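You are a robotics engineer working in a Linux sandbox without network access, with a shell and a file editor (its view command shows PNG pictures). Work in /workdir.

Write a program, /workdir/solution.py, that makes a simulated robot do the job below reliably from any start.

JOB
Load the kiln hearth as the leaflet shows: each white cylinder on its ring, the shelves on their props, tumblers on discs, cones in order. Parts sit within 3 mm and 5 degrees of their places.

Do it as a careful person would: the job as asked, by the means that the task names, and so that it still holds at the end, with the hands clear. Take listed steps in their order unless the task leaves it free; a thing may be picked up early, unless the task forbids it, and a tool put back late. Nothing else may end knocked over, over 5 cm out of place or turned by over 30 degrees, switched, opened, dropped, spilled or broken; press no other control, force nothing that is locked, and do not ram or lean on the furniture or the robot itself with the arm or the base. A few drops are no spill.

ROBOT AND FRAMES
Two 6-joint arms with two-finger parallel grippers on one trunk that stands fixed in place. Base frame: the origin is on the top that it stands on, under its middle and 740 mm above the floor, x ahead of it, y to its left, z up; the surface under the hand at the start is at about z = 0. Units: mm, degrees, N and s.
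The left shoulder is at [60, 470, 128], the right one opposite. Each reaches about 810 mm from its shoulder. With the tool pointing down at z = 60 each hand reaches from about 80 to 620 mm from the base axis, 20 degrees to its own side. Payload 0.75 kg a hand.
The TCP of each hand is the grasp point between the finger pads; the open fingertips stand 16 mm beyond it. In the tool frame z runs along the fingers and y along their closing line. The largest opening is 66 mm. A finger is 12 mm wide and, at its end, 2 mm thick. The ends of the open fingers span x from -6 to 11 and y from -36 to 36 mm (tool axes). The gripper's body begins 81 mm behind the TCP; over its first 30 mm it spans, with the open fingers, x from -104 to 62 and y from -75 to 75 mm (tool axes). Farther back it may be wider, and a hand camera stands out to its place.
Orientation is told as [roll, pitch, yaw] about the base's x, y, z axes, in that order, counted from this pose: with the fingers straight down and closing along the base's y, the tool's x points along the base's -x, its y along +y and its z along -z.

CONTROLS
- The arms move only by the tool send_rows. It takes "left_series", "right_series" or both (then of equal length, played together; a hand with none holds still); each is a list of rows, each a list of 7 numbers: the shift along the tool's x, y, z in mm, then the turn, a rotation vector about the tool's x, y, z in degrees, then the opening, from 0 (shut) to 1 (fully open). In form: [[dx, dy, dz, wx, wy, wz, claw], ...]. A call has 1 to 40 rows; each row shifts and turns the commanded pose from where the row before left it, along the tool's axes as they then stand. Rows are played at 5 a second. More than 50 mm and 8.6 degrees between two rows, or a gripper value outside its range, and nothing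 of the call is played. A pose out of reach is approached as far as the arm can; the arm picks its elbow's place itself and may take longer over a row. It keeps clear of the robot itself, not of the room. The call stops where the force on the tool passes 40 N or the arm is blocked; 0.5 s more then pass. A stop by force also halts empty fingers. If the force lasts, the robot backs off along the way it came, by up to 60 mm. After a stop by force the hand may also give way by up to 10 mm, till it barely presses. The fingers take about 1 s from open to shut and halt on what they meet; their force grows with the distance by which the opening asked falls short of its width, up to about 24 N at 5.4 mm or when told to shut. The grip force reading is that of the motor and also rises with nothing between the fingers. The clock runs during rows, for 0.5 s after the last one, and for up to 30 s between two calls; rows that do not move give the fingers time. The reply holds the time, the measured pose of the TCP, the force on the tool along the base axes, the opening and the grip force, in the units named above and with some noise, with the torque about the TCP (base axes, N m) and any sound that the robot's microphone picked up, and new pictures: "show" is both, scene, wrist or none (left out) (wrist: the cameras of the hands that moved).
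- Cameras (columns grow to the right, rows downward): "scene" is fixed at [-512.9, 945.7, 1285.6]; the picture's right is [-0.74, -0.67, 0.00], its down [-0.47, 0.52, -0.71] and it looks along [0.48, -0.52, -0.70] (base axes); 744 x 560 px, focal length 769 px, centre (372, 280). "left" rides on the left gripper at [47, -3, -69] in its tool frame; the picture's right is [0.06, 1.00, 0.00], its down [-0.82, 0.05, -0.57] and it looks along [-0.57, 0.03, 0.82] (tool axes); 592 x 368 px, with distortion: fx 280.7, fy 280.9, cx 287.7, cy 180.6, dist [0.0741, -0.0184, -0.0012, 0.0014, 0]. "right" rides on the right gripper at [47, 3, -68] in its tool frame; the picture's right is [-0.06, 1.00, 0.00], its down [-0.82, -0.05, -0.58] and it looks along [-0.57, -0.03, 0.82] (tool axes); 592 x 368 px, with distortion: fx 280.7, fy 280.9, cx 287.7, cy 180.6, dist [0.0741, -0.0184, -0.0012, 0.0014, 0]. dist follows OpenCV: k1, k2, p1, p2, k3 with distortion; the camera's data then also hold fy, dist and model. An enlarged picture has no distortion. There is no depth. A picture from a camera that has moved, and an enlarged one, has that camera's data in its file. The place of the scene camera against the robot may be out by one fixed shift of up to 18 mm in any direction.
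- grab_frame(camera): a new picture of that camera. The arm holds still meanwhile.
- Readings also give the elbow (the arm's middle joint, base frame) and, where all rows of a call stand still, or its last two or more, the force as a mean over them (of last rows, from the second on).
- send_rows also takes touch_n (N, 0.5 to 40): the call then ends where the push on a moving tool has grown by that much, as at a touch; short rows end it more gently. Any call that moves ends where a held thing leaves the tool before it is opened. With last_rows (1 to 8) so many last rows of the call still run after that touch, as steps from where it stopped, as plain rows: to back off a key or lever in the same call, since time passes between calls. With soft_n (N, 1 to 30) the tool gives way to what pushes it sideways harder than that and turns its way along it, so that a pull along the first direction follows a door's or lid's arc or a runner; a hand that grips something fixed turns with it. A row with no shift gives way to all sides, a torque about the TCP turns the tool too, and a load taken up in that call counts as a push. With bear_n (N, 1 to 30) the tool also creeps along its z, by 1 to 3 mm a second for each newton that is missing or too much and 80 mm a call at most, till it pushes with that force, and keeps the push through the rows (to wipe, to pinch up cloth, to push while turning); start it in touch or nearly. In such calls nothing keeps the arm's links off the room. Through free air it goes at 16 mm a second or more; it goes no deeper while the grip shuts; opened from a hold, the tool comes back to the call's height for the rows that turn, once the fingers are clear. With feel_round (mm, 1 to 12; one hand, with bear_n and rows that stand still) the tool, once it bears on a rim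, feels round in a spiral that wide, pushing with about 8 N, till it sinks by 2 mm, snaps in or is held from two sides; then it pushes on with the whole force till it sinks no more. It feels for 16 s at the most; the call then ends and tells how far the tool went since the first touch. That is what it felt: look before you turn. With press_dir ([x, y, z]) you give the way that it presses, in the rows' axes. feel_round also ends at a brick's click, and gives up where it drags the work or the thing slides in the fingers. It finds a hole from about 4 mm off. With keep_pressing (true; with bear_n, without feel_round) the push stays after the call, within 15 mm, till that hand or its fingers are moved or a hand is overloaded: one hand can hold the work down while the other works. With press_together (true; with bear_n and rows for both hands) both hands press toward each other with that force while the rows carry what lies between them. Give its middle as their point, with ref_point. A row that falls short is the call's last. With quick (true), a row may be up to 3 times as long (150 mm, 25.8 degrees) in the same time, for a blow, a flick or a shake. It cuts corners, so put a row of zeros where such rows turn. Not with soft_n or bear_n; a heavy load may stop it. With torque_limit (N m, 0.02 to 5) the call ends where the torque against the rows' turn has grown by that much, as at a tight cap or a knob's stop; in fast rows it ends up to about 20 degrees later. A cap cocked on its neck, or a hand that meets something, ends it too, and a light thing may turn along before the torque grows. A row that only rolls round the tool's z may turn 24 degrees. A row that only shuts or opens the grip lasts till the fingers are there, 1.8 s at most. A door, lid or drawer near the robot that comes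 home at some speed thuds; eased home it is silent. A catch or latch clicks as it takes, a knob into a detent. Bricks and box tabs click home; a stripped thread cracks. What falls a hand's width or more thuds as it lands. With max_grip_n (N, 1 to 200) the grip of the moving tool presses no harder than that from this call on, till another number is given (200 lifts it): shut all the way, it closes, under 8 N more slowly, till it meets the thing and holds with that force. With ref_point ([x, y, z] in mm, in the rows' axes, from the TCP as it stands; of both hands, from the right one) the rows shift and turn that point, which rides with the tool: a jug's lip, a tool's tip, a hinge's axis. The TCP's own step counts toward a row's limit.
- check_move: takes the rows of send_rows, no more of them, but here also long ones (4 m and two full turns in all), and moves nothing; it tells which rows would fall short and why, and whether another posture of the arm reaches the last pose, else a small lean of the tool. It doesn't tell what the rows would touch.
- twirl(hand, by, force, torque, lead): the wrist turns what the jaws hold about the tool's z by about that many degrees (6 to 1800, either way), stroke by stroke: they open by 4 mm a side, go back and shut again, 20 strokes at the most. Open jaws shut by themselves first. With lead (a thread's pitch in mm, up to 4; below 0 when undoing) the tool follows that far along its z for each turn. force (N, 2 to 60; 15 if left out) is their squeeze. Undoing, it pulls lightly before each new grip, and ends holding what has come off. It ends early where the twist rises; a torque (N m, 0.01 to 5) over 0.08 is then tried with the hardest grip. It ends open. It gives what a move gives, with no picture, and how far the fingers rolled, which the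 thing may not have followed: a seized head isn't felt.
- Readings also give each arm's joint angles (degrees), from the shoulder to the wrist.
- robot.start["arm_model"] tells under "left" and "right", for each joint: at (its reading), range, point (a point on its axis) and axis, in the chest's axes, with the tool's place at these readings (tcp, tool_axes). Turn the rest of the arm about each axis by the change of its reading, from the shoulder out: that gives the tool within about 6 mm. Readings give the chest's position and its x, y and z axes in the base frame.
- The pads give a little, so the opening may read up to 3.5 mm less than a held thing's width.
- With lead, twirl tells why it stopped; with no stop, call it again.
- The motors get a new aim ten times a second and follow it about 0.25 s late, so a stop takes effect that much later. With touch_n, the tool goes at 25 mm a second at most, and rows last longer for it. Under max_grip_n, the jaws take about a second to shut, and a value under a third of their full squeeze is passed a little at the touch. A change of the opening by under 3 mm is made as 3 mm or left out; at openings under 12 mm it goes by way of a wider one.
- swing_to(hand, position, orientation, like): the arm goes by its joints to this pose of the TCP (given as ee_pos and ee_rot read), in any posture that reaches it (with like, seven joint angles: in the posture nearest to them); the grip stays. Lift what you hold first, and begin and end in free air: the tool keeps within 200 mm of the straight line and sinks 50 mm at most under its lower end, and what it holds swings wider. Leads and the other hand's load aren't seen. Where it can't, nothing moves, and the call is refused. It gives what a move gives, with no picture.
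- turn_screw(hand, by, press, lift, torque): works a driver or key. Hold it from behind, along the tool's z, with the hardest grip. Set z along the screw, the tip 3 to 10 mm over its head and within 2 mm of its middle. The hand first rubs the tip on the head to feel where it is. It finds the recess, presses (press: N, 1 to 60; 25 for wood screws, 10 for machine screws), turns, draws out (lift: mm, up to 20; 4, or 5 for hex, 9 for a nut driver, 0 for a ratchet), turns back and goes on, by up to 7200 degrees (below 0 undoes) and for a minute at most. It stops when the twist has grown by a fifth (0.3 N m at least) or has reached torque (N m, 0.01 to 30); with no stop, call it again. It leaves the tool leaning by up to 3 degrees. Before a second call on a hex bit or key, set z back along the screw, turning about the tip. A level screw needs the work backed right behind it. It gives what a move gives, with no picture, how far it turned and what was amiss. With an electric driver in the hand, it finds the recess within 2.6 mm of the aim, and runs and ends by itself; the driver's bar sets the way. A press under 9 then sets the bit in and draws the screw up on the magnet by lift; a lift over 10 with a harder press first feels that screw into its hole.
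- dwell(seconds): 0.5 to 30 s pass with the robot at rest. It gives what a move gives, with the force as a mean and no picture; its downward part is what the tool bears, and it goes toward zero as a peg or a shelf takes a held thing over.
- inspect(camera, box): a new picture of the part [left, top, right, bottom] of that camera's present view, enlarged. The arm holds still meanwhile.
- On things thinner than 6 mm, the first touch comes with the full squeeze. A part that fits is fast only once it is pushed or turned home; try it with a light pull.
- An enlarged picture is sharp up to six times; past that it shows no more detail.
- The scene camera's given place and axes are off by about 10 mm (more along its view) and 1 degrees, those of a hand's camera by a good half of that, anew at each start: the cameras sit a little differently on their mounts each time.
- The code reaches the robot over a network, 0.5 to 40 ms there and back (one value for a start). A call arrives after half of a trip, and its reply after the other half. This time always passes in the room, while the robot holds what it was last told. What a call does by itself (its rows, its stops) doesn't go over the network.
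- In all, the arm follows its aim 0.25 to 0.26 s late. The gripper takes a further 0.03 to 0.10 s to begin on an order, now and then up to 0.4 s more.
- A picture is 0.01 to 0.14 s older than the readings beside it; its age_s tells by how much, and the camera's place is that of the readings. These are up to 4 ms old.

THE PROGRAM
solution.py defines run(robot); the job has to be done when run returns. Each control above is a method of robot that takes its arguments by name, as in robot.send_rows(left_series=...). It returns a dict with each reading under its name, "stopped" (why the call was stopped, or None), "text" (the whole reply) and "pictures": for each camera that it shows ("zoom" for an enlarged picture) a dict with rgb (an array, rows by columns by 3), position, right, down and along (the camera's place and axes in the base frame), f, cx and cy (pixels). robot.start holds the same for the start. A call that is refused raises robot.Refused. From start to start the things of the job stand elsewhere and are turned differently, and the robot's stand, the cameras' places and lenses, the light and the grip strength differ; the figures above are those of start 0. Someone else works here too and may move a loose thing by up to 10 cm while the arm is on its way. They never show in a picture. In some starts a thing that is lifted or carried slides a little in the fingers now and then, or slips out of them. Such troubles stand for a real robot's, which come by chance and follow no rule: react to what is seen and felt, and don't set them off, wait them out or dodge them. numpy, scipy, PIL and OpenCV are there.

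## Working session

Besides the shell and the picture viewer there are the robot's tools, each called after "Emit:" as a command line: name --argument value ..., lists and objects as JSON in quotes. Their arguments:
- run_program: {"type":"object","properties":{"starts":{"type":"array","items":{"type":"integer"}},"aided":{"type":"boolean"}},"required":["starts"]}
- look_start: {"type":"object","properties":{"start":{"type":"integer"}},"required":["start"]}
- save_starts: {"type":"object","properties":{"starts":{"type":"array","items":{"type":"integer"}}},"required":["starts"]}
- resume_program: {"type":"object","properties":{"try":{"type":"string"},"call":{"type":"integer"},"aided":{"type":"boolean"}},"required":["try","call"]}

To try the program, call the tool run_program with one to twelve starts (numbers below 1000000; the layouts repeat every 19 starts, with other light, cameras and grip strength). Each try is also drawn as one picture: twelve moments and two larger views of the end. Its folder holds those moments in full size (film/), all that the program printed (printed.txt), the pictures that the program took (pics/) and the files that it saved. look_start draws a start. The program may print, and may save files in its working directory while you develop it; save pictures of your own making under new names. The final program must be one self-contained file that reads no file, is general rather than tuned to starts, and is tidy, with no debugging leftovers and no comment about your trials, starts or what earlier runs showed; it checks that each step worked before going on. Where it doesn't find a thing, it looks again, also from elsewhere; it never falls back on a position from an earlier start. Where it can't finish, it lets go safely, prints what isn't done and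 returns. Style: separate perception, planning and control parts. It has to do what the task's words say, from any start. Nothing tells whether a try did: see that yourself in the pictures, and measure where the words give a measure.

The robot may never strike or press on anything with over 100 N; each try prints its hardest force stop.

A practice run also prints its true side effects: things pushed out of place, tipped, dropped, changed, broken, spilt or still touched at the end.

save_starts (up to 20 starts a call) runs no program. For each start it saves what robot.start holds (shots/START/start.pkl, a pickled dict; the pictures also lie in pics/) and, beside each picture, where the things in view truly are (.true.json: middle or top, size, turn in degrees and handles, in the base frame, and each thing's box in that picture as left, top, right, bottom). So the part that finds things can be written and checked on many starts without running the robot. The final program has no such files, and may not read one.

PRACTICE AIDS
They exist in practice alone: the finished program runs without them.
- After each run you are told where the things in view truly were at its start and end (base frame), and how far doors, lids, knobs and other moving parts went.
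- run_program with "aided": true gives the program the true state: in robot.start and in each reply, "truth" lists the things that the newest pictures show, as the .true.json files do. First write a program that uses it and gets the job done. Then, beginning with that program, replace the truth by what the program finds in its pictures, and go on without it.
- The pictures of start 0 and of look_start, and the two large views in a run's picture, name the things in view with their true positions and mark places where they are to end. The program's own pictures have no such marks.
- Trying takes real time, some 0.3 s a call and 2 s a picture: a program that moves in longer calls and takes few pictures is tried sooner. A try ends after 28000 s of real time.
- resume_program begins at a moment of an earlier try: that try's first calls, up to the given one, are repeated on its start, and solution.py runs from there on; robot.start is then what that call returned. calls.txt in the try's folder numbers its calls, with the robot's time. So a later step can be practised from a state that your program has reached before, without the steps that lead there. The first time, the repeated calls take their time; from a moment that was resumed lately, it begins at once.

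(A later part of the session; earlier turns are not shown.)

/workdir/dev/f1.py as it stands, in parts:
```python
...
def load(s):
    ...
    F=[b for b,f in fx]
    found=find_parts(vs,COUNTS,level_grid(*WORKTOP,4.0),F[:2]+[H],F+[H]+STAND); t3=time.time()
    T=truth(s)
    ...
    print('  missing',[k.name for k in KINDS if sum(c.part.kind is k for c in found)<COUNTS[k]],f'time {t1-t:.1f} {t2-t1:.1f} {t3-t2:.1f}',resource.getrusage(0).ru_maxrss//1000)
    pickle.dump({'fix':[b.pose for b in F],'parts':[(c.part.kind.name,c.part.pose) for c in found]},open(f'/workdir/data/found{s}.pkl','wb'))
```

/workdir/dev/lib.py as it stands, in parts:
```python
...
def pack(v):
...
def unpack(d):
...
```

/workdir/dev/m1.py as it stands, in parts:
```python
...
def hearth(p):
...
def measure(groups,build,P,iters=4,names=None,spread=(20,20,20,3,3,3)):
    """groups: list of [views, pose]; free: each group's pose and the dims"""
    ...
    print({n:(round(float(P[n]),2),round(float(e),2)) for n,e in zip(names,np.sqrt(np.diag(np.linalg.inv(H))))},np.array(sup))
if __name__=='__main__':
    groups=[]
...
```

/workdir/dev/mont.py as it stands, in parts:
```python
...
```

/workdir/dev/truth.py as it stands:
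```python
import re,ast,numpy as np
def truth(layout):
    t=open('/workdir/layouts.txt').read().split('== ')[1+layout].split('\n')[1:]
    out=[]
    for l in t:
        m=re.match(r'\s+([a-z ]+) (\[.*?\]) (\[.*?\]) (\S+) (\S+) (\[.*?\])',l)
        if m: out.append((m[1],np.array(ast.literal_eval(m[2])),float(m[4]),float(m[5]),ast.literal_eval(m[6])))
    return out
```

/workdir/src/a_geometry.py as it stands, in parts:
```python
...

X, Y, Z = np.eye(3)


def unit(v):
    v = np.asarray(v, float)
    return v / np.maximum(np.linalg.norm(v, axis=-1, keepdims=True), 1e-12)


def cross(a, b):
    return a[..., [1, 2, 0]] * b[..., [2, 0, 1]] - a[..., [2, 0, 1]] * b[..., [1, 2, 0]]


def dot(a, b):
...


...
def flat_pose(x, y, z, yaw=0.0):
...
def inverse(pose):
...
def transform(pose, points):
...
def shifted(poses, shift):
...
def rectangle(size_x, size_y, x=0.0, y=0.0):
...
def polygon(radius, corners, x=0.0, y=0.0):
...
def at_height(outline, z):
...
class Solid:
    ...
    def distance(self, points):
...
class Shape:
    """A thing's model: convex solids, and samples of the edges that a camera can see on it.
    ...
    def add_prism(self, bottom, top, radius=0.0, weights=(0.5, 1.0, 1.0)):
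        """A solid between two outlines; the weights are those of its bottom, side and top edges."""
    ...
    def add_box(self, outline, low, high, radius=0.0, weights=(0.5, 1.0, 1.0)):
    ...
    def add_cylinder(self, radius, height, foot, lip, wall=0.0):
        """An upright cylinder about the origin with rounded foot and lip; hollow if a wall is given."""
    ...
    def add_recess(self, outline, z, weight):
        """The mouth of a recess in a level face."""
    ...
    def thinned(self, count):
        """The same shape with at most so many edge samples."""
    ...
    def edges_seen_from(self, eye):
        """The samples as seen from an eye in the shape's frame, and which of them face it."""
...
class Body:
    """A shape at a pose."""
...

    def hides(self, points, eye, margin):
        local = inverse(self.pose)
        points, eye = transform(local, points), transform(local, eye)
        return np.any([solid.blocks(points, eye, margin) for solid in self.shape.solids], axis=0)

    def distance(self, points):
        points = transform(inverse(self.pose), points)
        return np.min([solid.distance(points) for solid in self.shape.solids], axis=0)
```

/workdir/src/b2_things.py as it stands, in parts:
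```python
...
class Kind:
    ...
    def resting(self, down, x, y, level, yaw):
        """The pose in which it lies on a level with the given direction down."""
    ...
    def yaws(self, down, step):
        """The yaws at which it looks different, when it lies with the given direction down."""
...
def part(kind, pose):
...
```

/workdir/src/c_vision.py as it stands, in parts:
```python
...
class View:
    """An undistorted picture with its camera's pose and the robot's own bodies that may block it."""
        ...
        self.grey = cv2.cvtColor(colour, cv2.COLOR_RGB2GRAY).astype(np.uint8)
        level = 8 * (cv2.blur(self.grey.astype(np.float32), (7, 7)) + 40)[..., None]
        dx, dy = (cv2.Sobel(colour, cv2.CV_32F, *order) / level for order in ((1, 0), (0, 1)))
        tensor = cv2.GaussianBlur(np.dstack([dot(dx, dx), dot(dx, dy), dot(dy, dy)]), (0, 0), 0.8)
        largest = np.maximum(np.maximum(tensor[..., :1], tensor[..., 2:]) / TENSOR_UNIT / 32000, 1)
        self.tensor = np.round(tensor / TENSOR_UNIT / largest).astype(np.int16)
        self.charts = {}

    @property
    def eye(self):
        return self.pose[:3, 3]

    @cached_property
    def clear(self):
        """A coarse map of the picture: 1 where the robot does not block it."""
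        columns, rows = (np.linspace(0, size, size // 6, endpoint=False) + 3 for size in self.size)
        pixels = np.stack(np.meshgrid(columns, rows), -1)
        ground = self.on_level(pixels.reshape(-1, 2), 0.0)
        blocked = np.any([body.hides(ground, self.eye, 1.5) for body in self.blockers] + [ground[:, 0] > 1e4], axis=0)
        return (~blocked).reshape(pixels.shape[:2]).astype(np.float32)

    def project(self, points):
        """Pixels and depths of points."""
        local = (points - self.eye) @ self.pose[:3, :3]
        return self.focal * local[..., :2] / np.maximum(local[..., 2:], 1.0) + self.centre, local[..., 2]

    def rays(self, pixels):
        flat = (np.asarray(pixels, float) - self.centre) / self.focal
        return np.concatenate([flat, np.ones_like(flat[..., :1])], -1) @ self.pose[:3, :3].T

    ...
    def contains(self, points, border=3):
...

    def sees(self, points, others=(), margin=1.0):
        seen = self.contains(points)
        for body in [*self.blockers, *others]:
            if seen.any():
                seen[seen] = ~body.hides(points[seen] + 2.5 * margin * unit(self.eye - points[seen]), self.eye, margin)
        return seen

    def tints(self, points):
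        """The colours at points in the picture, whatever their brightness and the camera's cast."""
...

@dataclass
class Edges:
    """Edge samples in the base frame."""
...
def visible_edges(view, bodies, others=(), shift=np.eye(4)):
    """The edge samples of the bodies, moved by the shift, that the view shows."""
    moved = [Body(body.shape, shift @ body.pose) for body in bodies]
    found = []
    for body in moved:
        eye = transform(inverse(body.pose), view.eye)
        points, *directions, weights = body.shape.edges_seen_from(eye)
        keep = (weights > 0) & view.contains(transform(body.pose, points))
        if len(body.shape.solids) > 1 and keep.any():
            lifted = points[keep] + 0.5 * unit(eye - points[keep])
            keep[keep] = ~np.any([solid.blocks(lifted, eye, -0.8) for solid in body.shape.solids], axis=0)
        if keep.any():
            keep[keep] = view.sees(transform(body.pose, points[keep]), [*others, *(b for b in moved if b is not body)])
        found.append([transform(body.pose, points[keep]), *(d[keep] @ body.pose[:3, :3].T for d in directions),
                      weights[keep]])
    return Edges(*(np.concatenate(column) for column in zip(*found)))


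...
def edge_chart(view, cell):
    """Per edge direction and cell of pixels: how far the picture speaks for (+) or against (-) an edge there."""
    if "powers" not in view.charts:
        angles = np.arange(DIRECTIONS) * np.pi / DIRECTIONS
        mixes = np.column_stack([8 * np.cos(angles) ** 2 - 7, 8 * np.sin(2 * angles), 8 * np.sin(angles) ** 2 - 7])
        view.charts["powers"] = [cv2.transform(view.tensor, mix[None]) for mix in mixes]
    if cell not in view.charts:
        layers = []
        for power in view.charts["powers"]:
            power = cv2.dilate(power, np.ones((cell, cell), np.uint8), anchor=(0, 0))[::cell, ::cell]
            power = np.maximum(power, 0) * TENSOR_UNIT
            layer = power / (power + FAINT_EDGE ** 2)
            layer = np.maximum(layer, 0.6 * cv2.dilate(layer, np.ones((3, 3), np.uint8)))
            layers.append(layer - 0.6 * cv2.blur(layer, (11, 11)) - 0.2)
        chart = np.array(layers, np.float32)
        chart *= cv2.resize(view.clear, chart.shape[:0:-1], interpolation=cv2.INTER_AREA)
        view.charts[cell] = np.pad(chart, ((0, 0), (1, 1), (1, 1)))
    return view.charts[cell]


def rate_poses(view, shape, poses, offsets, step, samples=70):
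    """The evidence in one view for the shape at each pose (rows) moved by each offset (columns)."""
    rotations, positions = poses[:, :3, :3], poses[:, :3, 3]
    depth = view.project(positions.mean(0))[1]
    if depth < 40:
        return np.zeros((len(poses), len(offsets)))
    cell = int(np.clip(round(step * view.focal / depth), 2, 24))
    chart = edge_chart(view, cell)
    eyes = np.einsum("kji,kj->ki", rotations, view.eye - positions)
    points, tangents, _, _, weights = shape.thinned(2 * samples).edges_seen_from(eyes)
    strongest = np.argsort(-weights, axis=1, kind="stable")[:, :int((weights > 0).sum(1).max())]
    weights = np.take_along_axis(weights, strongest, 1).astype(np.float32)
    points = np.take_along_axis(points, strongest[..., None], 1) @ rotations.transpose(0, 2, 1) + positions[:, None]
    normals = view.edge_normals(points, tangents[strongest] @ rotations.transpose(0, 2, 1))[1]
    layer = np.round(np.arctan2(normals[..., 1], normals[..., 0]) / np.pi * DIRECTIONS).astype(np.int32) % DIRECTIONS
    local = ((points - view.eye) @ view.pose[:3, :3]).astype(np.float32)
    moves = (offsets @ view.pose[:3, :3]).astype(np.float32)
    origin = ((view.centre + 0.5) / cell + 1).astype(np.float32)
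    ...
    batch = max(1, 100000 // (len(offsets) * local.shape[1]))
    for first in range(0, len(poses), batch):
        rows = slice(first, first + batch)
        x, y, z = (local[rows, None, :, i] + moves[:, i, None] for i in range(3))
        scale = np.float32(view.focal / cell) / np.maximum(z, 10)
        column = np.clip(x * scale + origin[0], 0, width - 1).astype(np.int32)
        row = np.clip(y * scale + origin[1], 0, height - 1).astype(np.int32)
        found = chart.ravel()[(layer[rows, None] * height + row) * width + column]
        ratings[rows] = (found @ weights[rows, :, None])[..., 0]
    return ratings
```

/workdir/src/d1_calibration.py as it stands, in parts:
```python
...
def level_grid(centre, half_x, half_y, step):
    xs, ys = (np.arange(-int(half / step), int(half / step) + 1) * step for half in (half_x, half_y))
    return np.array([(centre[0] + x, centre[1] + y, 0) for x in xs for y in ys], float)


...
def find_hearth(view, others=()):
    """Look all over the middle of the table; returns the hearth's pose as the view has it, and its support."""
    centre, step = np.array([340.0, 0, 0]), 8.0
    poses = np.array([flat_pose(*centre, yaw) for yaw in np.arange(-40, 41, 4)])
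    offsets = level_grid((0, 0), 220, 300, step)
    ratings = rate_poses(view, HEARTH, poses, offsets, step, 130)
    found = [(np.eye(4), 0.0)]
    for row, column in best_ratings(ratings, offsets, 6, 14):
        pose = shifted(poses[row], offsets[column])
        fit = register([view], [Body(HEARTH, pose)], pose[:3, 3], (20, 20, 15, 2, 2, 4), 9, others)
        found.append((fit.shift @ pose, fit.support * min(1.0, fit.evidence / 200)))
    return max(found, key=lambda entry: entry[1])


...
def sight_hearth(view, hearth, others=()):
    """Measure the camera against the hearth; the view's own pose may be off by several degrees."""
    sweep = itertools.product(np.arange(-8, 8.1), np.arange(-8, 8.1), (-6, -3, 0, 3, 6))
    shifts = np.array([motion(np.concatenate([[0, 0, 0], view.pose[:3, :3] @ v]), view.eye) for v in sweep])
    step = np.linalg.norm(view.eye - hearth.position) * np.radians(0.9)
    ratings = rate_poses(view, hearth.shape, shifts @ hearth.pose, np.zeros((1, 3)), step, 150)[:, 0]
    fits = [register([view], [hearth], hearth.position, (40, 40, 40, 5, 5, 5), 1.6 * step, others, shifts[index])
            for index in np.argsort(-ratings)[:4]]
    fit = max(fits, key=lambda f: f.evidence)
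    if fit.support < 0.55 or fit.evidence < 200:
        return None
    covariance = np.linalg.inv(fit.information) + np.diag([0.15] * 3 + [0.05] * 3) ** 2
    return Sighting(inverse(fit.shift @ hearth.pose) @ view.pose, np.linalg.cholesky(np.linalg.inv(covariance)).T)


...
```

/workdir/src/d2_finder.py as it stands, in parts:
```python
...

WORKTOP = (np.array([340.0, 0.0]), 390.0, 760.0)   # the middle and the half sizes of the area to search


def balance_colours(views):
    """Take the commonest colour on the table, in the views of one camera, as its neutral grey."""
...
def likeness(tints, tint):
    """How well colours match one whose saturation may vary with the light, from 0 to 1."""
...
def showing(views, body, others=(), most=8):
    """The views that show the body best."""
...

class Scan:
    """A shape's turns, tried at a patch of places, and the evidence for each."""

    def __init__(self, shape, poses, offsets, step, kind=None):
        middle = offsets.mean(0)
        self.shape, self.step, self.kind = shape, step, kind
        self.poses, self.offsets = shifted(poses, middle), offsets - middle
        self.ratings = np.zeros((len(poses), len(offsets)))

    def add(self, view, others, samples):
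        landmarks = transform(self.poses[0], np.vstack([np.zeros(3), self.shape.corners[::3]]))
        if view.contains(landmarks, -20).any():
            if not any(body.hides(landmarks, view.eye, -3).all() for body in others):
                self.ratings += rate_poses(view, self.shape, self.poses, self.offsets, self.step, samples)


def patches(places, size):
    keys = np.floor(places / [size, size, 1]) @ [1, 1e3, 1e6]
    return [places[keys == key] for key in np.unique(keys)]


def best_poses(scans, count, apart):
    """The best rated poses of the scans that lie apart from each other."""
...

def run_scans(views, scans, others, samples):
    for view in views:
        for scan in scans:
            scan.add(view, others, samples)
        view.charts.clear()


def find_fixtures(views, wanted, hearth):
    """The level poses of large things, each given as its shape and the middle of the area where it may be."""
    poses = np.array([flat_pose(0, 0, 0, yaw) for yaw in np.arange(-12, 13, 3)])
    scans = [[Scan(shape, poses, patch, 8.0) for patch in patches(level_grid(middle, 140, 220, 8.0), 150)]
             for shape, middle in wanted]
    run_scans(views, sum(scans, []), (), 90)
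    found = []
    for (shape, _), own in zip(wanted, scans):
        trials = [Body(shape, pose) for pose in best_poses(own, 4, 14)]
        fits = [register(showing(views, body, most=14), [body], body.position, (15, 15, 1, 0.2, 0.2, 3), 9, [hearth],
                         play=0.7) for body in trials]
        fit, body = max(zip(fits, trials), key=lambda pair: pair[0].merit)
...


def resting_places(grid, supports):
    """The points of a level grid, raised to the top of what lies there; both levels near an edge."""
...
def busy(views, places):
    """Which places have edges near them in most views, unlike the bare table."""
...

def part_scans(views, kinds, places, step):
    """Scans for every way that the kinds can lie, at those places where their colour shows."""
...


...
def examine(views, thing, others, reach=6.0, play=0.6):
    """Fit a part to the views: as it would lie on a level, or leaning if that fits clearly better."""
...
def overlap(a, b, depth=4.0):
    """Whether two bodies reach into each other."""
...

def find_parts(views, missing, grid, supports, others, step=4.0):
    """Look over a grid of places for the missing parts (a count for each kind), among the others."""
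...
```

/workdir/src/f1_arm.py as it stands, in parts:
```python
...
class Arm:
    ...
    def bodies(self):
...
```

```bash
cd /workdir/dev; python -m cProfile -s cumtime f1.py 0 | grep -v "^  [a-z]" | head -45 | cut -c1-150
```

```text
0 hearth [371.38  50.37] [359.94 327.45] 0.5 0.60 [ 363.72 -261.85] 0.6 0.56 [520.72  32.99] 0.4 0.75
         31819934 function calls (31802550 primitive calls) in 99.620 seconds

   Ordered by: cumulative time

   ncalls  tottime  percall  cumtime  percall filename:lineno(function)
    528/1    0.005    0.000   99.622   99.622 {built-in method builtins.exec}
        1    0.004    0.004   99.622   99.622 f1.py:1(<module>)
        1    0.037    0.037   94.460   94.460 d2_finder.py:185(find_parts)
        2    0.097    0.049   82.202   41.101 d2_finder.py:77(run_scans)
   201865    0.810    0.000   82.099    0.000 d2_finder.py:56(add)
    33186   30.455    0.001   72.331    0.002 c_vision.py:224(rate_poses)
   550116   13.650    0.000   13.650    0.000 c_vision.py:247(<genexpr>)
      104    0.004    0.000   12.365    0.119 d2_finder.py:163(examine)
   119854    0.341    0.000   11.310    0.000 a_geometry.py:278(hides)
     5074    0.758    0.000   10.063    0.002 c_vision.py:72(sees)
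      205    0.182    0.001    9.986    0.049 c_vision.py:168(register)
    36294    3.989    0.000    9.456    0.000 a_geometry.py:248(edges_seen_from)
   266384    2.272    0.000    8.983    0.000 a_geometry.py:135(blocks)
     3108    0.078    0.000    7.483    0.002 c_vision.py:113(visible_edges)
   531498    2.173    0.000    7.192    0.000 a_geometry.py:24(unit)
    40877    2.139    0.000    6.469    0.000 c_vision.py:86(edge_normals)
   811822    2.397    0.000    6.044    0.000 _linalg.py:2623(norm)
  1921628    5.093    0.000    5.093    0.000 {method 'reduce' of 'numpy.ufunc' objects}
   332171    4.774    0.000    4.869    0.000 c_vision.py:55(project)
   215969    1.524    0.000    4.586    0.000 c_vision.py:68(contains)
   407765    0.256    0.000    3.761    0.000 fromnumeric.py:51(_wrapfunc)
        1    0.001    0.001    3.634    3.634 d2_finder.py:84(find_fixtures)
   337886    0.344    0.000    3.496    0.000 fromnumeric.py:2241(clip)
   304289    3.412    0.000    3.412    0.000 a_geometry.py:29(cross)
74527/73631    0.058    0.000    2.783    0.000 {built-in method builtins.any}
   323626    0.126    0.000    2.751    0.000 {method 'clip' of 'numpy.ndarray' objects}
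   337886    2.519    0.000    2.647    0.000 _methods.py:98(_clip)
    68856    0.054    0.000    2.613    0.000 d2_finder.py:59(<genexpr>)
    66372    1.452    0.000    2.105    0.000 _shape_base_impl.py:61(take_along_axis)
   171988    0.256    0.000    2.086    0.000 a_geometry.py:33(dot)
    33186    0.137    0.000    2.033    0.000 c_vision.py:204(edge_chart)
     7691    0.741    0.000    2.011    0.000 c_vision.py:131(match_edges)
   543671    1.925    0.000    1.925    0.000 {method 'astype' of 'numpy.ndarray' objects}
      116    0.009    0.000    1.919    0.017 d2_finder.py:38(showing)
   205174    0.072    0.000    1.872    0.000 einsumfunc.py:1057(einsum)
    33186    0.291    0.000    1.822    0.000 a_geometry.py:241(thinned)
   205174    1.800    0.000    1.800    0.000 {built-in method numpy._core._multiarray_umath.c_einsum}
      104    0.004    0.000    1.569    0.015 d2_finder.py:30(colour_match)
        1    0.076    0.076    1.506    1.506 d2_finder.py:131(part_scans)
```

```bash
cd /workdir; python - <<'E'
p='src/d2_finder.py'; s=open(p).read()
i=s.index('class Scan:'); j=s.index('def patches')
s=s[:i]+'''class Scan:
    """A shape's turns, tried at a patch of places in some views, and the evidence for each."""

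    def __init__(self, shape, poses, places, step, views):
        middle = places.mean(0)
        self.shape, self.step, self.views = shape, step, views
        self.poses, self.offsets = shifted(poses, middle), places - middle
        self.ratings = np.zeros((len(poses), len(places)))


def run_scans(views, scans):
    for view in views:
        for scan in scans:
            if view in scan.views:
                scan.ratings += rate_poses(view, scan.shape, scan.poses, scan.offsets, scan.step)
        for cell in [cell for cell in view.charts if cell == "powers" or cell < 4]:
            del view.charts[cell]


'''+s[j:]
s=s.replace('''def patches(places, size):
    keys = np.floor(places / [size, size, 1]) @ [1, 1e3, 1e6]
    return [places[keys == key] for key in np.unique(keys)]
''','''def patches(places, size):
    """The places' indices, grouped by their level and by squares of the size."""
    keys = np.floor(places / [size, size, 1]) @ [1, 1e3, 1e6]
    return [np.flatnonzero(keys == key) for key in np.unique(keys)]
''')
i=s.index('def run_scans(views, scans, others'); j=s.index('    found = []\n    for (shape, _)')
s=s[:i]+'''def find_fixtures(views, wanted, hearth):
    """The level poses of large things, each given as its shape and the middle of the area where it may be."""
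    poses = np.array([flat_pose(0, 0, 0, yaw) for yaw in np.arange(-12, 13, 3)])
    scans = []
    for shape, middle in wanted:
        grid, thin = level_grid(middle, 140, 220, 8.0), shape.thinned(180)
        near = showing(views, Body(shape, flat_pose(*middle)), most=16)
        scans.append([Scan(thin, poses, grid[patch], 8.0, near) for patch in patches(grid, 150)])
    run_scans(views, sum(scans, []))
'''+s[j:]
i=s.index('def part_scans'); j=s.index('@dataclass\nclass Candidate')
s=s[:i]+'''def rest_scans(views, kind, down, places, sights):
    """Scans for a kind lying with one direction down, at those places where its colour shows."""
    rest = kind.resting(down, 0, 0, 0, 0)
    extent = np.ptp(transform(rest, kind.shape.corners), axis=0)
    step = 2 * GRID if np.sort(extent)[1] > 40 else GRID
    stride = min(20, np.degrees(3 * step / extent[:2].max()))
    poses = np.array([kind.resting(down, 0, 0, 0, yaw) for yaw in kind.yaws(down, stride)])
    keep = np.all(np.round(places[:, :2] / GRID) % round(step / GRID) == 0, axis=1)
    places, sights = places[keep], sights[:, keep]
    if kind is SHELF:
        racked = places[:, 2] == BOARD_TOP
        places = np.vstack([places, places[racked] + Z * (SLAT_TOP - BOARD_TOP)])
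        sights = np.hstack([sights, sights[:, racked]])
    votes, seen = np.zeros(len(places)), np.zeros(len(places))
    for view, sight in zip(views, sights):
        inside = np.flatnonzero(sight)
        inside = inside[view.contains(places[inside] + rest[:3, 3])]
        votes[inside] += likeness(view.tints(places[inside] + rest[:3, 3]), kind.tint) > 0.2
        seen[inside] += 1
    likely = votes > 0.3 * seen
    places, sights, thin = places[likely], sights[:, likely], kind.shape.thinned(100)
    scans = []
    for patch in patches(places, 100):
        shares = sights[:, patch].mean(1)
        chosen = [index for index in np.argsort(-shares) if shares[index] > 0.15]
        chosen = chosen[:np.searchsorted(np.cumsum(shares[chosen]), 4.5) + 1]
        scans.append(Scan(thin, poses, places[patch], step, [views[index] for index in chosen]))
    return scans


'''+s[j:]
i=s.index('def find_parts')
s=s[:i]+'''def find_parts(views, missing, grid, supports, others):
    """Look over a grid of places for the missing parts (a count for each kind), among the other bodies.

    What is plainly seen in its usual way of lying is accepted first, which narrows the search for the rest.
    """
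    places = resting_places(grid, supports)
    places = places[np.min([body.distance(places + 4 * Z) for body in others if body not in supports], axis=0) > 0]
    places = places[busy(views, places + 10 * Z)]
    tall = [body for body in others if body.shape is LEAFLET]
    sights = np.array([view.open_to(places + 20 * Z, tall) for view in views])
    found, doubtful = [], []

    def lacking(kind):
        return missing[kind] - sum(candidate.part.kind is kind for candidate in found)

    def accept(candidates, least_support):
        for candidate in sorted(candidates, key=lambda c: -c.fit.merit * c.colour):
            known = [*others, *(c.part for c in found)]
            if lacking(candidate.part.kind) and not any(overlap(candidate.part, body) for body in known):
                if found and 0.3 < candidate.fit.support < 0.7:
                    candidate = examine(views, candidate.part, known, 3.0)
                if candidate.credible and candidate.fit.support > least_support:
                    found.append(candidate)

    for rank in range(max(len(kind.rests) for kind in missing)):
        for group in SEARCH_ORDER:
            kinds = [kind for kind in group if kind in missing and lacking(kind) and rank < len(kind.rests)]
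            known = [candidate.part for candidate in found]
            free = np.all([body.distance(places + 4 * Z) > 3 for body in known] + [places[:, 2] >= 0], axis=0)
            scans = {kind: rest_scans(views, kind, kind.rests[rank], places[free], sights[:, free]) for kind in kinds}
            run_scans(views, sum(scans.values(), []))
            candidates = [examine(views, part(kind, pose), [*others, *known]) for kind in kinds
                          for pose in best_poses(scans[kind], 2 * lacking(kind) + 1 + (len(kinds) > 1), 14)]
            accept(candidates, 0.7)
            doubtful += candidates
    accept(doubtful, 0.0)
    return found
'''
s=s.replace('''# the middle and the half sizes of the area to search
''','''# the middle and the half sizes of the area to search
GRID = 3.0
SEARCH_ORDER = [[SHELF, DISC, GREEN, BLUE, YELLOW, PINK, PURPLE, TILE], [WIDE, MEDIUM, NARROW, PROP], [PLAQUE]]
''')
open(p,'w').write(s)
p='src/c_vision.py'; s=open(p).read()
s=s.replace("def rate_poses(view, shape, poses, offsets, step, samples=70):","def rate_poses(view, shape, poses, offsets, step):").replace("shape.thinned(2 * samples).edges_seen_from(eyes)","shape.edges_seen_from(eyes)")
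s=s.replace('''    def sees(self''','''    def open_to(self, points, others):
        """Like sees, but quick and rough for many points near the table."""
        seen = self.contains(points)
        cells = (self.project(points[seen])[0] / self.size * self.clear.shape[::-1]).astype(int)
        seen[seen] = self.clear[cells[:, 1], cells[:, 0]] > 0
        for body in others:
            seen[seen] = ~body.hides(points[seen], self.eye, 0.0)
        return seen

    def sees(self''')
s=s.replace("chart = np.array(layers, np.float32)\n        chart *=","chart = np.array(layers)\n        chart *= 100 *").replace("np.pad(chart, ((0, 0), (1, 1), (1, 1)))","np.pad(np.round(chart).astype(np.int8), ((0, 0), (1, 1), (1, 1)))")
s=s.replace("ratings[rows] = (found @ weights[rows, :, None])[..., 0]","ratings[rows] = (found.astype(np.float32) @ weights[rows, :, None])[..., 0] / 100")
open(p,'w').write(s)
p='src/d1_calibration.py'; s=open(p).read()
s=s.replace("rate_poses(view, HEARTH, poses, offsets, step, 130)","rate_poses(view, HEARTH.thinned(260), poses, offsets, step)").replace("rate_poses(view, hearth.shape, shifts @ hearth.pose, np.zeros((1, 3)), step, 150)","rate_poses(view, hearth.shape.thinned(300), shifts @ hearth.pose, np.zeros((1, 3)), step)")
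s=s.replace('''    xs, ys = (np.arange(-int(half / step), int(half / step) + 1) * step for half in (half_x, half_y))
    return np.array([(centre[0] + x, centre[1] + y, 0) for x in xs for y in ys], float)''','''    xs, ys = ((np.arange(-int(half / step), int(half / step) + 1) + round(middle / step)) * step
              for middle, half in zip(centre, (half_x, half_y)))
    return np.stack(np.meshgrid(xs, ys, [0.0]), -1).reshape(-1, 3)''')
open(p,'w').write(s)
p='src/a_geometry.py'; s=open(p).read()
s=s.replace("return v / np.maximum(np.linalg.norm(v, axis=-1, keepdims=True), 1e-12)","return v / np.maximum(np.sqrt(dot(v, v)), 1e-12)[..., None]")
s=s.replace('''    return a[..., [1, 2, 0]] * b[..., [2, 0, 1]] - a[..., [2, 0, 1]] * b[..., [1, 2, 0]]''','''    return a.take(NEXT, -1) * b.take(PREVIOUS, -1) - a.take(PREVIOUS, -1) * b.take(NEXT, -1)''').replace("X, Y, Z = np.eye(3)\n","X, Y, Z = np.eye(3)\nNEXT, PREVIOUS = np.array([[1, 2, 0], [2, 0, 1]])\n")
s=s.replace('''    def hides(self, points, eye, margin):
        local = inverse(self.pose)
''','''    def hides(self, points, eye, margin):
        centre, radius = self.shape.bounds
        centre, middle = transform(self.pose, centre), points.mean(0) if len(points) else eye
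        nearest = eye + (middle - eye) * np.clip((centre - eye) @ (middle - eye) / (dot(middle - eye, middle - eye) + 1), 0, 1)
        if np.linalg.norm(centre - nearest) > radius + np.abs(points - middle).max(initial=0) * 1.8 + 2 * abs(margin):
            return np.zeros(len(points), bool)
        local = inverse(self.pose)
''')
s=s.replace('''    @property
    def corners(self):
        return np.vstack([solid.corners for solid in self.solids])
''','''    @cached_property
    def corners(self):
        return np.vstack([solid.corners for solid in self.solids])

    @cached_property
    def bounds(self):
        """The centre and radius of a ball that holds the shape."""
        centre = (self.corners.min(0) + self.corners.max(0)) / 2
        return centre, np.linalg.norm(self.corners - centre, axis=1).max()
''')
open(p,'w').write(s)
E
sed -i 's/level_grid(\*WORKTOP,4.0)/level_grid(*WORKTOP,GRID)/' dev/f1.py; cd dev;  python -m cProfile -s cumtime f1.py 0 | head -42 | cut -c1-150
```

```text
0 hearth [371.38  50.37] [359.94 327.45] 0.5 0.60 [ 363.71 -261.95] 0.6 0.57 [520.72  33.  ] 0.4 0.75
  blue tumbler    [ 387.45 -259.21   35.17] tilt 0 sup 0.89 ev 598 col 0.80 ('dipped tumbler', array([5.45, 2.79, 0.17]), 0.0)
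  green tumbler   [ 509.3  -366.71   35.56] tilt 0 sup 0.80 ev 459 col 0.87 ('dipped tumbler', array([6.3 , 4.29, 0.56]), 0.0)
  disc            [ 384.27 -138.29   12.65] tilt 1 sup 0.84 ev 388 col 0.99 ('firing disc', array([ 4.27,  2.71, -0.35]), 0.0)
  disc            [ 311.33 -145.85   12.77] tilt 1 sup 0.81 ev 335 col 0.99 ('firing disc', array([ 4.33,  2.15, -0.23]), 0.0)
  yellow cone     [  97.74 -180.31   30.52] tilt 0 sup 0.79 ev 338 col 0.88 ('witness cone', array([ 2.74, -2.31,  0.52]), 0.0)
  purple cone     [ 643.4  -264.44   31.18] tilt 0 sup 0.80 ev 279 col 0.95 
  shelf           [461.69 328.79  21.15] tilt 1 sup 0.84 ev 500 col 0.47 ('kiln shelf', array([-0.31,  3.79, -0.85]), 0.0)
  pink cone       [ 463.1  -228.85   40.04] tilt 1 sup 0.75 ev 301 col 0.85 
  shelf           [371.61 327.93  21.01] tilt 1 sup 0.82 ev 519 col 0.46 ('kiln shelf', array([-0.39,  2.93, -0.99]), 0.0)
  wide cylinder   [ 469.61 -176.17   33.18] tilt 0 sup 0.86 ev 699 col 0.86 ('wide porcelain cylinder', array([4.61, 3.83, 0.18]), 0.0)
  narrow cylinder [ 421.55 -366.97   39.57] tilt 0 sup 0.88 ev 570 col 0.91 ('narrow porcelain cylinder', array([6.55, 3.03, 0.57]), 0.0)
  prop            [216.26 125.49  35.75] tilt 0 sup 0.79 ev 476 col 0.90 ('shelf prop', array([ 1.26,  0.49, -2.25]), 0.0)
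  prop            [298.69 232.8   45.42] tilt 1 sup 0.75 ev 320 col 0.94 ('shelf prop', array([ 0.69,  1.8 , -1.58]), 0.0)
  medium cylinder [ 206.94 -460.48   27.83] tilt 1 sup 0.86 ev 277 col 0.88 ('medium porcelain cylinder', array([7.94, 0.52, 0.83]), 0.0)
  plaque          [ 154.3  -322.21    6.69] tilt 0 sup 0.76 ev 1356 col 0.98 ('cone plaque', array([ 6.3 , -0.21, -0.31]), 0.0)
  prop            [248.39 416.45  20.3 ] tilt 90 sup 0.70 ev 331 col 0.79 ('shelf prop', array([-1.61,  1.45, -1.7 ]), 90.0)
  prop            [272.3  325.43  21.09] tilt 91 sup 0.76 ev 291 col 0.81 ('shelf prop', array([ 0.3 ,  2.43, -0.91]), 90.0)
  tile            [ 327.36 -254.97   48.51] tilt 1 sup 0.64 ev 607 col 0.38 
  missing [] time 0.9 2.5 23.2 411
         10415159 function calls (10397351 primitive calls) in 27.067 seconds

   Ordered by: cumulative time

   ncalls  tottime  percall  cumtime  percall filename:lineno(function)
    528/1    0.005    0.000   27.069   27.069 {built-in method builtins.exec}
        1    0.001    0.001   27.069   27.069 f1.py:1(<module>)
        1    0.228    0.228   23.246   23.246 d2_finder.py:196(find_parts)
       13    0.056    0.004   14.312    1.101 d2_finder.py:59(run_scans)
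     5721    5.288    0.001   14.256    0.002 c_vision.py:233(rate_poses)
       80    0.003    0.000    7.276    0.091 d2_finder.py:174(examine)
      158    0.128    0.001    6.072    0.038 c_vision.py:177(register)
     4009    0.726    0.000    5.688    0.001 c_vision.py:81(sees)
    85957    0.862    0.000    4.695    0.000 a_geometry.py:285(hides)
     2378    0.063    0.000    4.349    0.002 c_vision.py:122(visible_edges)
     5721    0.129    0.000    2.577    0.000 c_vision.py:213(edge_chart)
   116572    2.519    0.000    2.519    0.000 c_vision.py:256(<genexpr>)
        1    0.000    0.000    2.470    2.470 d2_finder.py:83(find_fixtures)
   458751    1.989    0.000    1.989    0.000 {method 'reduce' of 'numpy.ufunc' objects}
    43603    0.681    0.000    1.922    0.000 a_geometry.py:136(blocks)
     8099    0.691    0.000    1.599    0.000 a_geometry.py:255(edges_seen_from)
   167635    0.697    0.000    1.473    0.000 a_geometry.py:25(unit)
```

```bash
cd /workdir/dev; export OMP_NUM_THREADS=1; (python f1.py 1 2 3 4 5 6 7 8 > /tmp/a.txt 2>&1 &  python f1.py 9 11 12 13 14 15 16 > /tmp/b.txt 2>&1; wait); cat /tmp/a.txt /tmp/b.txt | awk '/hearth|missing|Error|line/ {print; next} {for(i=1;i<=NF;i++){if($i=="sup")s=$(i+1); if($i=="tilt")t=$(i+1); if($i=="col")c=$(i+1)}; if(s<0.62||t>3||c<0.4) print}' | sed 's/array//' | cut -c1-150
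```

```text
1 hearth [ 292.82 -113.57] [308.66 174.31] -0.5 0.49 [ 306.31 -415.15] -0.3 0.69 [ 466.35 -121.66] -0.4 0.87
  yellow cone     [ 359.28 -587.51    4.7 ] tilt 93 sup 0.77 ev 164 col 0.97 ('witness cone', ([-1.72, -0.51,  2.7 ]), 93.0)
  green tumbler   [ 343.04 -354.56   31.13] tilt 178 sup 0.76 ev 303 col 0.82 ('dipped tumbler', ([-0.96, -3.56, -3.87]), 0.0)
  missing ['prop'] time 1.0 2.5 24.3 421
2 hearth [368.56  36.61] [355.03 326.01] 0.3 0.69 [ 357.5  -263.63] 0.2 0.63 [514.06  30.95] 0.3 0.70
  shelf           [456.95 326.54  21.27] tilt 0 sup 0.85 ev 625 col 0.35 ('kiln shelf', ([-5.05,  1.54, -0.73]), 0.0)
  yellow cone     [ 149.35 -310.65   32.97] tilt 5 sup 0.63 ev 104 col 0.93 ('witness cone', ([-0.65,  3.35,  2.97]), 0.0)
  missing ['shelf'] time 0.9 2.8 22.2 526
3 hearth [364.17 -68.15] [353.58 224.71] 0.4 0.46 [ 356.99 -365.15] 0.9 0.65 [516.21 -69.84] 0.1 0.75
  prop            [287.51  74.1   38.79] tilt 26 sup 0.78 ev 635 col 0.95 ('shelf prop', ([-2.49,  0.1 , -1.21]), 28.0)
  yellow cone     [ 393.15 -461.36   36.99] tilt 5 sup 0.69 ev 278 col 0.78 ('witness cone', ([  0.15, -10.36,  -2.01]), 0.0)
  missing [] time 0.7 2.3 20.4 554
4 hearth [358.12 -75.15] [358.99 225.81] 0.5 0.59 [ 362.29 -364.22] 0.5 0.67 [525.3  -74.92] 0.8 0.73
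  plaque          [ 187.81 -313.52   12.39] tilt 6 sup 0.78 ev 1237 col 0.97 ('cone plaque', ([ 3.81, -0.52, -0.61]), 6.0)
  missing ['shelf'] time 0.7 2.4 20.2 565
5 hearth [350.26  26.3 ] [356.26 325.44] -0.1 0.70 [ 354.21 -264.85] -0.2 0.63 [513.47  29.65] -0.3 0.83
  purple cone     [ 155.07 -363.48    2.75] tilt 93 sup 0.60 ev 462 col 0.94 
  prop            [165.34 243.96  13.46] tilt 92 sup 0.68 ev 342 col 0.49 ('shelf prop', ([-2.66,  0.96,  0.46]), 90.0)
  missing ['narrow cylinder', 'tile'] time 0.9 2.8 30.1 570
6 hearth [368.3   45.31] [358.42 326.2 ] 0.3 0.71 [ 359.76 -264.36] 0.3 0.62 [517.33  31.63] 0.2 0.77
  shelf           [460.19 326.57  21.55] tilt 1 sup 0.81 ev 574 col 0.39 ('kiln shelf', ([-1.81,  1.57, -0.45]), 0.0)
  missing ['prop', 'shelf'] time 0.8 2.4 21.9 570
7 hearth [368.56 -70.27] [353.93 224.72] 0.5 0.51 [ 359.76 -368.12] 0.7 0.61 [524.43 -64.76] -0.0 0.76
  shelf           [368.4  212.22  21.4 ] tilt 0 sup 0.77 ev 705 col 0.32 ('kiln shelf', ([ -3.6 , -12.78,  -0.6 ]), 0.0)
  disc            [ 308.23 -500.17   10.39] tilt 16 sup 0.71 ev 237 col 0.99 ('firing disc', ([ 2.23, -1.17, -1.61]), 19.0)
  shelf           [458.8  247.13  20.45] tilt 0 sup 0.69 ev 625 col 0.32 
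  missing [] time 0.8 2.7 21.6 575
8 hearth [354.33  35.73] [362.24 323.5 ] -0.4 0.61 [ 355.79 -266.07] -0.6 0.65 [518.35  23.7 ] -0.6 0.67
  shelf           [490.28  15.26  -2.44] tilt 1 sup 0.49 ev 292 col 0.51 
  missing ['prop', 'tile'] time 0.8 2.4 25.7 579
9 hearth [354.9 -54.2] [357.46 228.2 ] 1.0 0.61 [ 366.88 -362.06] 0.8 0.73 [521.18 -62.81] 1.0 0.72
  shelf           [370.26 230.14  19.35] tilt 0 sup 0.86 ev 669 col 0.37 ('kiln shelf', ([-1.74,  5.14, -2.65]), 0.0)
  wide cylinder   [ 381.15 -518.39   25.76] tilt 9 sup 0.83 ev 280 col 0.93 ('wide porcelain cylinder', ([11.15,  2.61, -3.24]), 11.0)
  missing [] time 1.0 2.4 19.3 421
11 hearth [357.59 -83.92] [355.57 226.4 ] 0.5 0.62 [ 334.3  -363.23] -0.5 0.57 [516.09 -68.84] 0.4 0.75
  medium cylinder [ 500.1  -421.96   32.71] tilt 15 sup 0.85 ev 600 col 0.95 ('medium porcelain cylinder', ([0.1 , 4.04, 0.71]), 15.0)
  tile            [ 445.34 -573.11   34.75] tilt 2 sup 0.61 ev 297 col 0.38 
  missing ['purple cone'] time 0.8 2.6 43.3 538
12 hearth [352.36  10.56] [355.87 323.93] 0.2 0.69 [ 356.27 -265.82] -0.0 0.60 [515.62  25.92] 0.2 0.72
  green tumbler   [ 193.42 -250.47   30.49] tilt 17 sup 0.77 ev 473 col 0.84 ('dipped tumbler', ([-2.58, -1.47,  0.49]), 17.0)
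  disc            [ 520.74 -260.03    9.26] tilt 11 sup 0.82 ev 352 col 0.97 ('firing disc', ([-3.26, -0.03,  0.26]), 12.0)
  yellow cone     [ 167.45 -178.57    3.55] tilt 93 sup 0.87 ev 285 col 0.87 ('witness cone', ([-2.55, -3.57,  1.55]), 93.0)
  shelf           [480.37 -22.3    7.96] tilt 3 sup 0.44 ev 291 col 0.53 
  missing ['tile'] time 0.8 2.4 22.3 538
13 hearth [374.88 -69.08] [365.56 220.77] -0.6 0.62 [ 358.81 -369.15] -0.5 0.65 [521.72 -77.53] -0.7 0.74
  shelf           [377.29 220.6   21.26] tilt 1 sup 0.80 ev 557 col 0.39 ('kiln shelf', ([ 5.29, -4.4 , -0.74]), 0.0)
  shelf           [467.6  219.73  21.15] tilt 0 sup 0.79 ev 491 col 0.37 ('kiln shelf', ([ 5.6 , -5.27, -0.85]), 0.0)
  plaque          [ 199.6  -308.65   13.39] tilt 5 sup 0.64 ev 922 col 0.94 ('cone plaque', ([-0.4 , -2.65,  0.39]), 10.0)
  missing ['prop'] time 0.8 2.5 49.9 581
14 hearth [369.01  34.67] [362.2  323.07] -0.4 0.70 [ 357.43 -266.92] -0.4 0.66 [518.62  26.37] -0.5 0.85
  plaque          [ 182.88 -329.48   10.63] tilt 5 sup 0.78 ev 1080 col 0.98 ('cone plaque', ([-2.12, -1.48, -1.37]), 8.0)
  missing ['prop'] time 0.8 2.4 22.0 581
15 hearth [337.32  43.92] [355.79 326.46] 0.2 0.62 [ 356.34 -263.36] -0.1 0.69 [516.38  36.6 ] 0.2 0.74
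  missing ['tile'] time 0.8 2.6 22.9 581
16 hearth [377.11  40.29] [363.29 328.58] 0.4 0.62 [ 366.89 -261.06] 0.4 0.57 [527.72  35.42] -0.2 0.76
  shelf           [375.56 328.66  21.08] tilt 0 sup 0.81 ev 588 col 0.39 ('kiln shelf', ([ 3.56,  3.66, -0.92]), 0.0)
  medium cylinder [ 443.01 -406.47   32.45] tilt 17 sup 0.84 ev 507 col 0.80 ('medium porcelain cylinder', ([9.01, 4.53, 0.45]), 18.0)
  plaque          [ 261.78 -212.41   15.48] tilt 180 sup 0.77 ev 676 col 0.96 ('cone plaque', ([ 7.78,  2.59, -0.52]), 0.0)
  shelf           [465.36 306.51  21.62] tilt 1 sup 0.65 ev 493 col 0.38 
  missing ['tile'] time 0.8 2.5 44.9 582
```

```bash
cd /workdir/dev; cat > t3.py <<'E'
from lib import *
from f1 import load
from m1 import measure
import gc
KN={k.name:k for k in KINDS}
G={}; C={}
def crop(v,body):
    u=v.project(body.corners)[0]; lo=np.maximum(u.min(0)-25,0).astype(int); hi=np.minimum(u.max(0)+25,v.size).astype(int)
    w=View(dict(rgb=v.rgb[lo[1]:hi[1],lo[0]:hi[0]].copy(),f=v.focal,cx=v.centre[0]+.5-lo[0],cy=v.centre[1]+.5-lo[1]),v.pose,v.blockers); w.neutral=v.neutral
    return w
for s in [0,1,2,3,4,5,6,7,8,9,11,12,13,14,15,16]:
    S,vs=load(s); F=pickle.load(open(f'/workdir/data/found{s}.pkl','rb'))
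    P=[part(KN[n],p) for n,p in F['parts']]; fx=[Body(sh,p) for sh,p in zip((BOARDS[1],BOARDS[-1],LEAFLET),F['fix'])]; H=Body(HEARTH,S['hearth'])
    for b in P+fx:
        oth=[o for o in P+[H]+fx[2:] if o is not b]
        name=b.kind.name if b in P else ['lb','rb','leaf'][fx.index(b)]
        if b in fx and s>5: continue
        sv=[crop(v,b) for v in showing(vs[15:],b,oth,6)]+[crop(v,b) for v in showing(vs[:15],b,oth,1)]
        G.setdefault(name,[]).append([[dict(pack(v),n=v.neutral) for v in sv],b.pose,[(o.kind.name if o in P else 'H' if o is H else 'L',o.pose) for o in oth],s])
        if b in P:
            so=b.shape.solids[-1]; pts=transform(b.pose,so.centre+.7*(so.surface-so.centre)); T=np.vstack([v.tints(pts[v.sees(pts,oth)]) for v in sv]); C.setdefault(name,[]).append(np.percentile(T,[20,50,80],axis=0).T.ravel())
pickle.dump(G,open('/workdir/data/crops.pkl','wb'))
for n,v in C.items(): print(n,len(v),np.median(v,0),np.std(v,0))
E
python t3.py
```

```text
blue tumbler 16 [-0.34 -0.23 -0.15  0.25  0.33  0.5 ] [0.03 0.03 0.03 0.03 0.04 0.05]
green tumbler 16 [-0.29 -0.21 -0.18 -0.21 -0.17 -0.13] [0.04 0.02 0.03 0.03 0.03 0.02]
disc 32 [ 0.52  0.53  0.53 -0.32 -0.31 -0.3 ] [0.02 0.02 0.02 0.01 0.01 0.01]
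yellow cone 16 [ 0.1   0.12  0.14 -0.77 -0.73 -0.65] [0.03 0.04 0.05 0.05 0.04 0.07]
purple cone 15 [0.2  0.22 0.23 0.43 0.47 0.5 ] [0.02 0.03 0.04 0.04 0.03 0.02]
shelf 29 [-0.03  0.03  0.1  -0.26 -0.18  0.  ] [0.04 0.05 0.05 0.07 0.05 0.04]
pink cone 16 [0.39 0.41 0.45 0.09 0.12 0.14] [0.03 0.05 0.05 0.05 0.04 0.02]
wide cylinder 16 [ 0.02  0.04  0.06 -0.07 -0.03 -0.  ] [0.01 0.01 0.02 0.02 0.02 0.01]
narrow cylinder 15 [ 0.02  0.04  0.06 -0.06 -0.03 -0.  ] [0.01 0.01 0.02 0.02 0.02 0.01]
prop 58 [ 0.15  0.2   0.22 -0.31 -0.29 -0.25] [0.05 0.04 0.04 0.04 0.04 0.03]
medium cylinder 16 [ 0.02  0.04  0.06 -0.06 -0.03 -0.  ] [0.01 0.01 0.03 0.02 0.02 0.02]
plaque 16 [0.   0.01 0.02 0.01 0.02 0.03] [0.01 0.01 0.01 0.01 0.01 0.01]
tile 11 [ 0.46  0.47  0.48 -0.2  -0.18 -0.16] [0.01 0.02 0.02 0.03 0.02 0.01]
```

```bash
cd /workdir/dev; cat > t4.py <<'E'
from lib import *
import m1
from m1 import measure
KN={k.name:k.shape for k in KINDS}; KN.update(H=HEARTH,L=LEAFLET)
G=pickle.load(open('/workdir/data/crops.pkl','rb'))
def groups(*names,n=12):
    out=[]
    for name in names:
        for vs,pose,oth,s in [g for g in G[name] if g[1][2,2]>.995 and g[1][2,3]>=0][:n]: out.append([[unpack(d) for d in vs],pose,[Body(KN[k],p) for k,p in oth]])
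    return out
def fixed(f):
    return f
def cupb(p): 
    s=Shape(); R,Hh=p['R0'],p['H0']; s.add_cylinder(R,Hh,2,1.5,3.5); n0=len(s.samples)
    # keep the sample count constant: edit samples
    S=s.samples; r=np.linalg.norm(S[:,:2],axis=1); side=S[:,17]!=0; top=(S[:,2]>0)&~side; foot=(S[:,2]<0)&~side; inner=top&(dot(S[:,:3]*[1,1,0],S[:,6:9])<0); outer=top&~inner
    for m,rr,z,rad in ((foot,p['Rf']-p['foot'],p['foot']-p['H']/2,p['foot']),(outer,p['Rt']-p['lip'],p['H']/2-p['lip'],p['lip']),(inner,p['Ri']+p['lip'],p['H']/2-p['lip'],p['lip'])):
        S[m,:2]*=(rr/r[m])[:,None]; S[m,2]=z; S[m,15]=rad
    S[side,15]=p['R']; return s
if __name__=='__main__':
  import io,contextlib
  def M(g,b,P,names=None):
    f=io.StringIO()
    with contextlib.redirect_stdout(f): measure(g,b,P,3,names,(3,3,3,2,2,3))
    t=f.getvalue(); print(t[:t.index('}')+1],'sup',np.mean(eval(','.join(t[t.index('}')+1:].replace('[','[').split()).replace('[,','['))).round(2))
  for name,R,Hh in (('wide cylinder',28,48),('medium cylinder',23,54),('narrow cylinder',18,60),('blue tumbler',21,52),('green tumbler',21,52)):
    print(name); M(groups(name),cupb,dict(R0=R,H0=Hh,R=R,H=Hh,Rf=R,Rt=R,Ri=R-3.5,foot=2,lip=1.5),['R','H','Rf','Rt','Ri','foot','lip'])
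  print('disc'); M(groups('disc'),lambda p:Shape(2.5*p['R']/26).add_cylinder(p['R'],p['H'],p['f'],p['l']),dict(R=26,H=8,f=1,l=1))
  print('cone'); M(groups('yellow cone','pink cone','purple cone',n=6),lambda p:Shape(2.0).add_prism(at_height(polygon(p['a'],3),-p['h']/2),at_height(polygon(p['b'],3),p['h']/2),0,(.7,1,1)),dict(a=10.4,b=3.5,h=60))
  print('tile'); M(groups('tile'),lambda p:Shape(2.0).add_box(rectangle(p['fx'],p['fy']),p['z0'],p['z1'],.8).add_box(rectangle(p['sx'],p['sy']),p['z1'],p['z2'],.8,(0,1,0)).add_box(rectangle(p['gx'],p['gy']),p['z2'],15,1.0),dict(fx=34,fy=36,z0=-35,z1=-30,z2=-15,sx=6,sy=36,gx=6.6,gy=36.6))
  print('prop'); M(groups('prop',n=20),lambda p:Shape().add_box(rectangle(p['a'],p['b']),-p['h']/2,p['h']/2,.5),dict(a=54,b=26,h=75))
  print('shelf'); M(groups('shelf'),lambda p:Shape(4).add_box(rectangle(p['a'],p['b']),-p['h']/2,p['h']/2,0),dict(a=58,b=226,h=10))
  def pl(p):
    s=Shape(2).add_box(rectangle(p['a'],p['b']),-p['h']/2,p['h']/2)
    for y in (1,0,-1): s.add_recess(polygon(p['r'],3,p['x'],y*p['p']),p['h']/2,1)
    return s
  print('plaque'); M(groups('plaque'),pl,dict(a=30,b=100,h=14,r=13,x=0,p=34))
  print('rb'); M(groups('rb'),lambda p:Shape(5).add_box(rectangle(p['a'],p['b']),0,9,.8,(.3,0,1)).add_box(rectangle(p['c'],p['d'],p['x'],p['y']),9,p['z'],0,(.3,0,1)),dict(a=290,b=260,c=34,d=124,x=-116,y=-60,z=17))
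  print('lb'); M(groups('lb'),lambda p:Shape(5).add_box(rectangle(p['a'],p['b']),0,9,.8,(.3,0,1)).add_box(rectangle(p['c'],12,p['x'],p['y']),9,17,0,(0,0,1)).add_box(rectangle(p['c'],12,p['x'],p['y2']),9,17,0,(0,0,1)),dict(a=290,b=260,c=160,x=58,y=80,y2=-80))
E
python t4.py
```

```text
wide cylinder
{'R': (28.05, 0.02), 'H': (46.0, 0.31), 'Rf': (27.95, 0.06), 'Rt': (27.91, 0.03), 'Ri': (24.51, 0.03), 'foot': (1.06, 0.57), 'lip': (0.11, 0.13)} sup 0.79
medium cylinder
{'R': (22.97, 0.02), 'H': (52.03, 0.32), 'Rf': (23.12, 0.07), 'Rt': (22.73, 0.04), 'Ri': (19.6, 0.04), 'foot': (1.39, 0.6), 'lip': (-0.19, 0.15)} sup 0.8
narrow cylinder
{'R': (17.98, 0.02), 'H': (58.77, 0.35), 'Rf': (17.94, 0.07), 'Rt': (17.89, 0.03), 'Ri': (14.47, 0.04), 'foot': (1.65, 0.62), 'lip': (0.32, 0.14)} sup 0.79
blue tumbler
{'R': (21.03, 0.02), 'H': (52.56, 0.31), 'Rf': (20.9, 0.06), 'Rt': (20.77, 0.03), 'Ri': (17.49, 0.03), 'foot': (3.5, 0.56), 'lip': (0.34, 0.13)} sup 0.78
green tumbler
{'R': (20.93, 0.02), 'H': (51.15, 0.45), 'Rf': (21.01, 0.08), 'Rt': (20.59, 0.05), 'Ri': (17.62, 0.05), 'foot': (2.42, 0.77), 'lip': (-0.25, 0.18)} sup 0.77
disc
{'R': (25.73, 0.03), 'H': (6.77, 0.3), 'f': (0.56, 0.47), 'l': (-0.29, 0.14)} sup 0.79
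cone
{'a': (10.38, 0.03), 'b': (3.93, 0.03), 'h': (59.91, 0.13)} sup 0.73
tile
{'fx': (33.92, 0.06), 'fy': (36.12, 0.08), 'z0': (-35.09, 0.19), 'z1': (-31.3, 0.14), 'z2': (-14.56, 0.12), 'sx': (6.57, 0.11), 'sy': (35.96, 0.14), 'gx': (7.14, 0.05), 'gy': (35.87, 0.07)} sup 0.67
prop
{'a': (54.2, 0.03), 'b': (26.15, 0.02), 'h': (73.81, 0.09)} sup 0.76
shelf
{'a': (58.0, 1.83), 'b': (226.0, 1.83), 'h': (10.0, 1.83)} sup 0.79
plaque
{'a': (29.91, 0.02), 'b': (99.84, 0.05), 'h': (13.81, 0.06), 'r': (12.46, 0.03), 'x': (-0.02, 0.02), 'p': (33.96, 0.02)} sup 0.71
rb
{'a': (290.0, 0.07), 'b': (259.96, 0.08), 'c': (34.08, 0.05), 'd': (123.42, 0.15), 'x': (-115.71, 0.06), 'y': (-59.75, 0.08), 'z': (16.74, 0.11)} sup 0.65
lb
{'a': (289.53, 0.07), 'b': (259.73, 0.07), 'c': (160.1, 0.35), 'x': (57.94, 0.18), 'y': (79.53, 0.11), 'y2': (-80.02, 0.13)} sup 0.61
```

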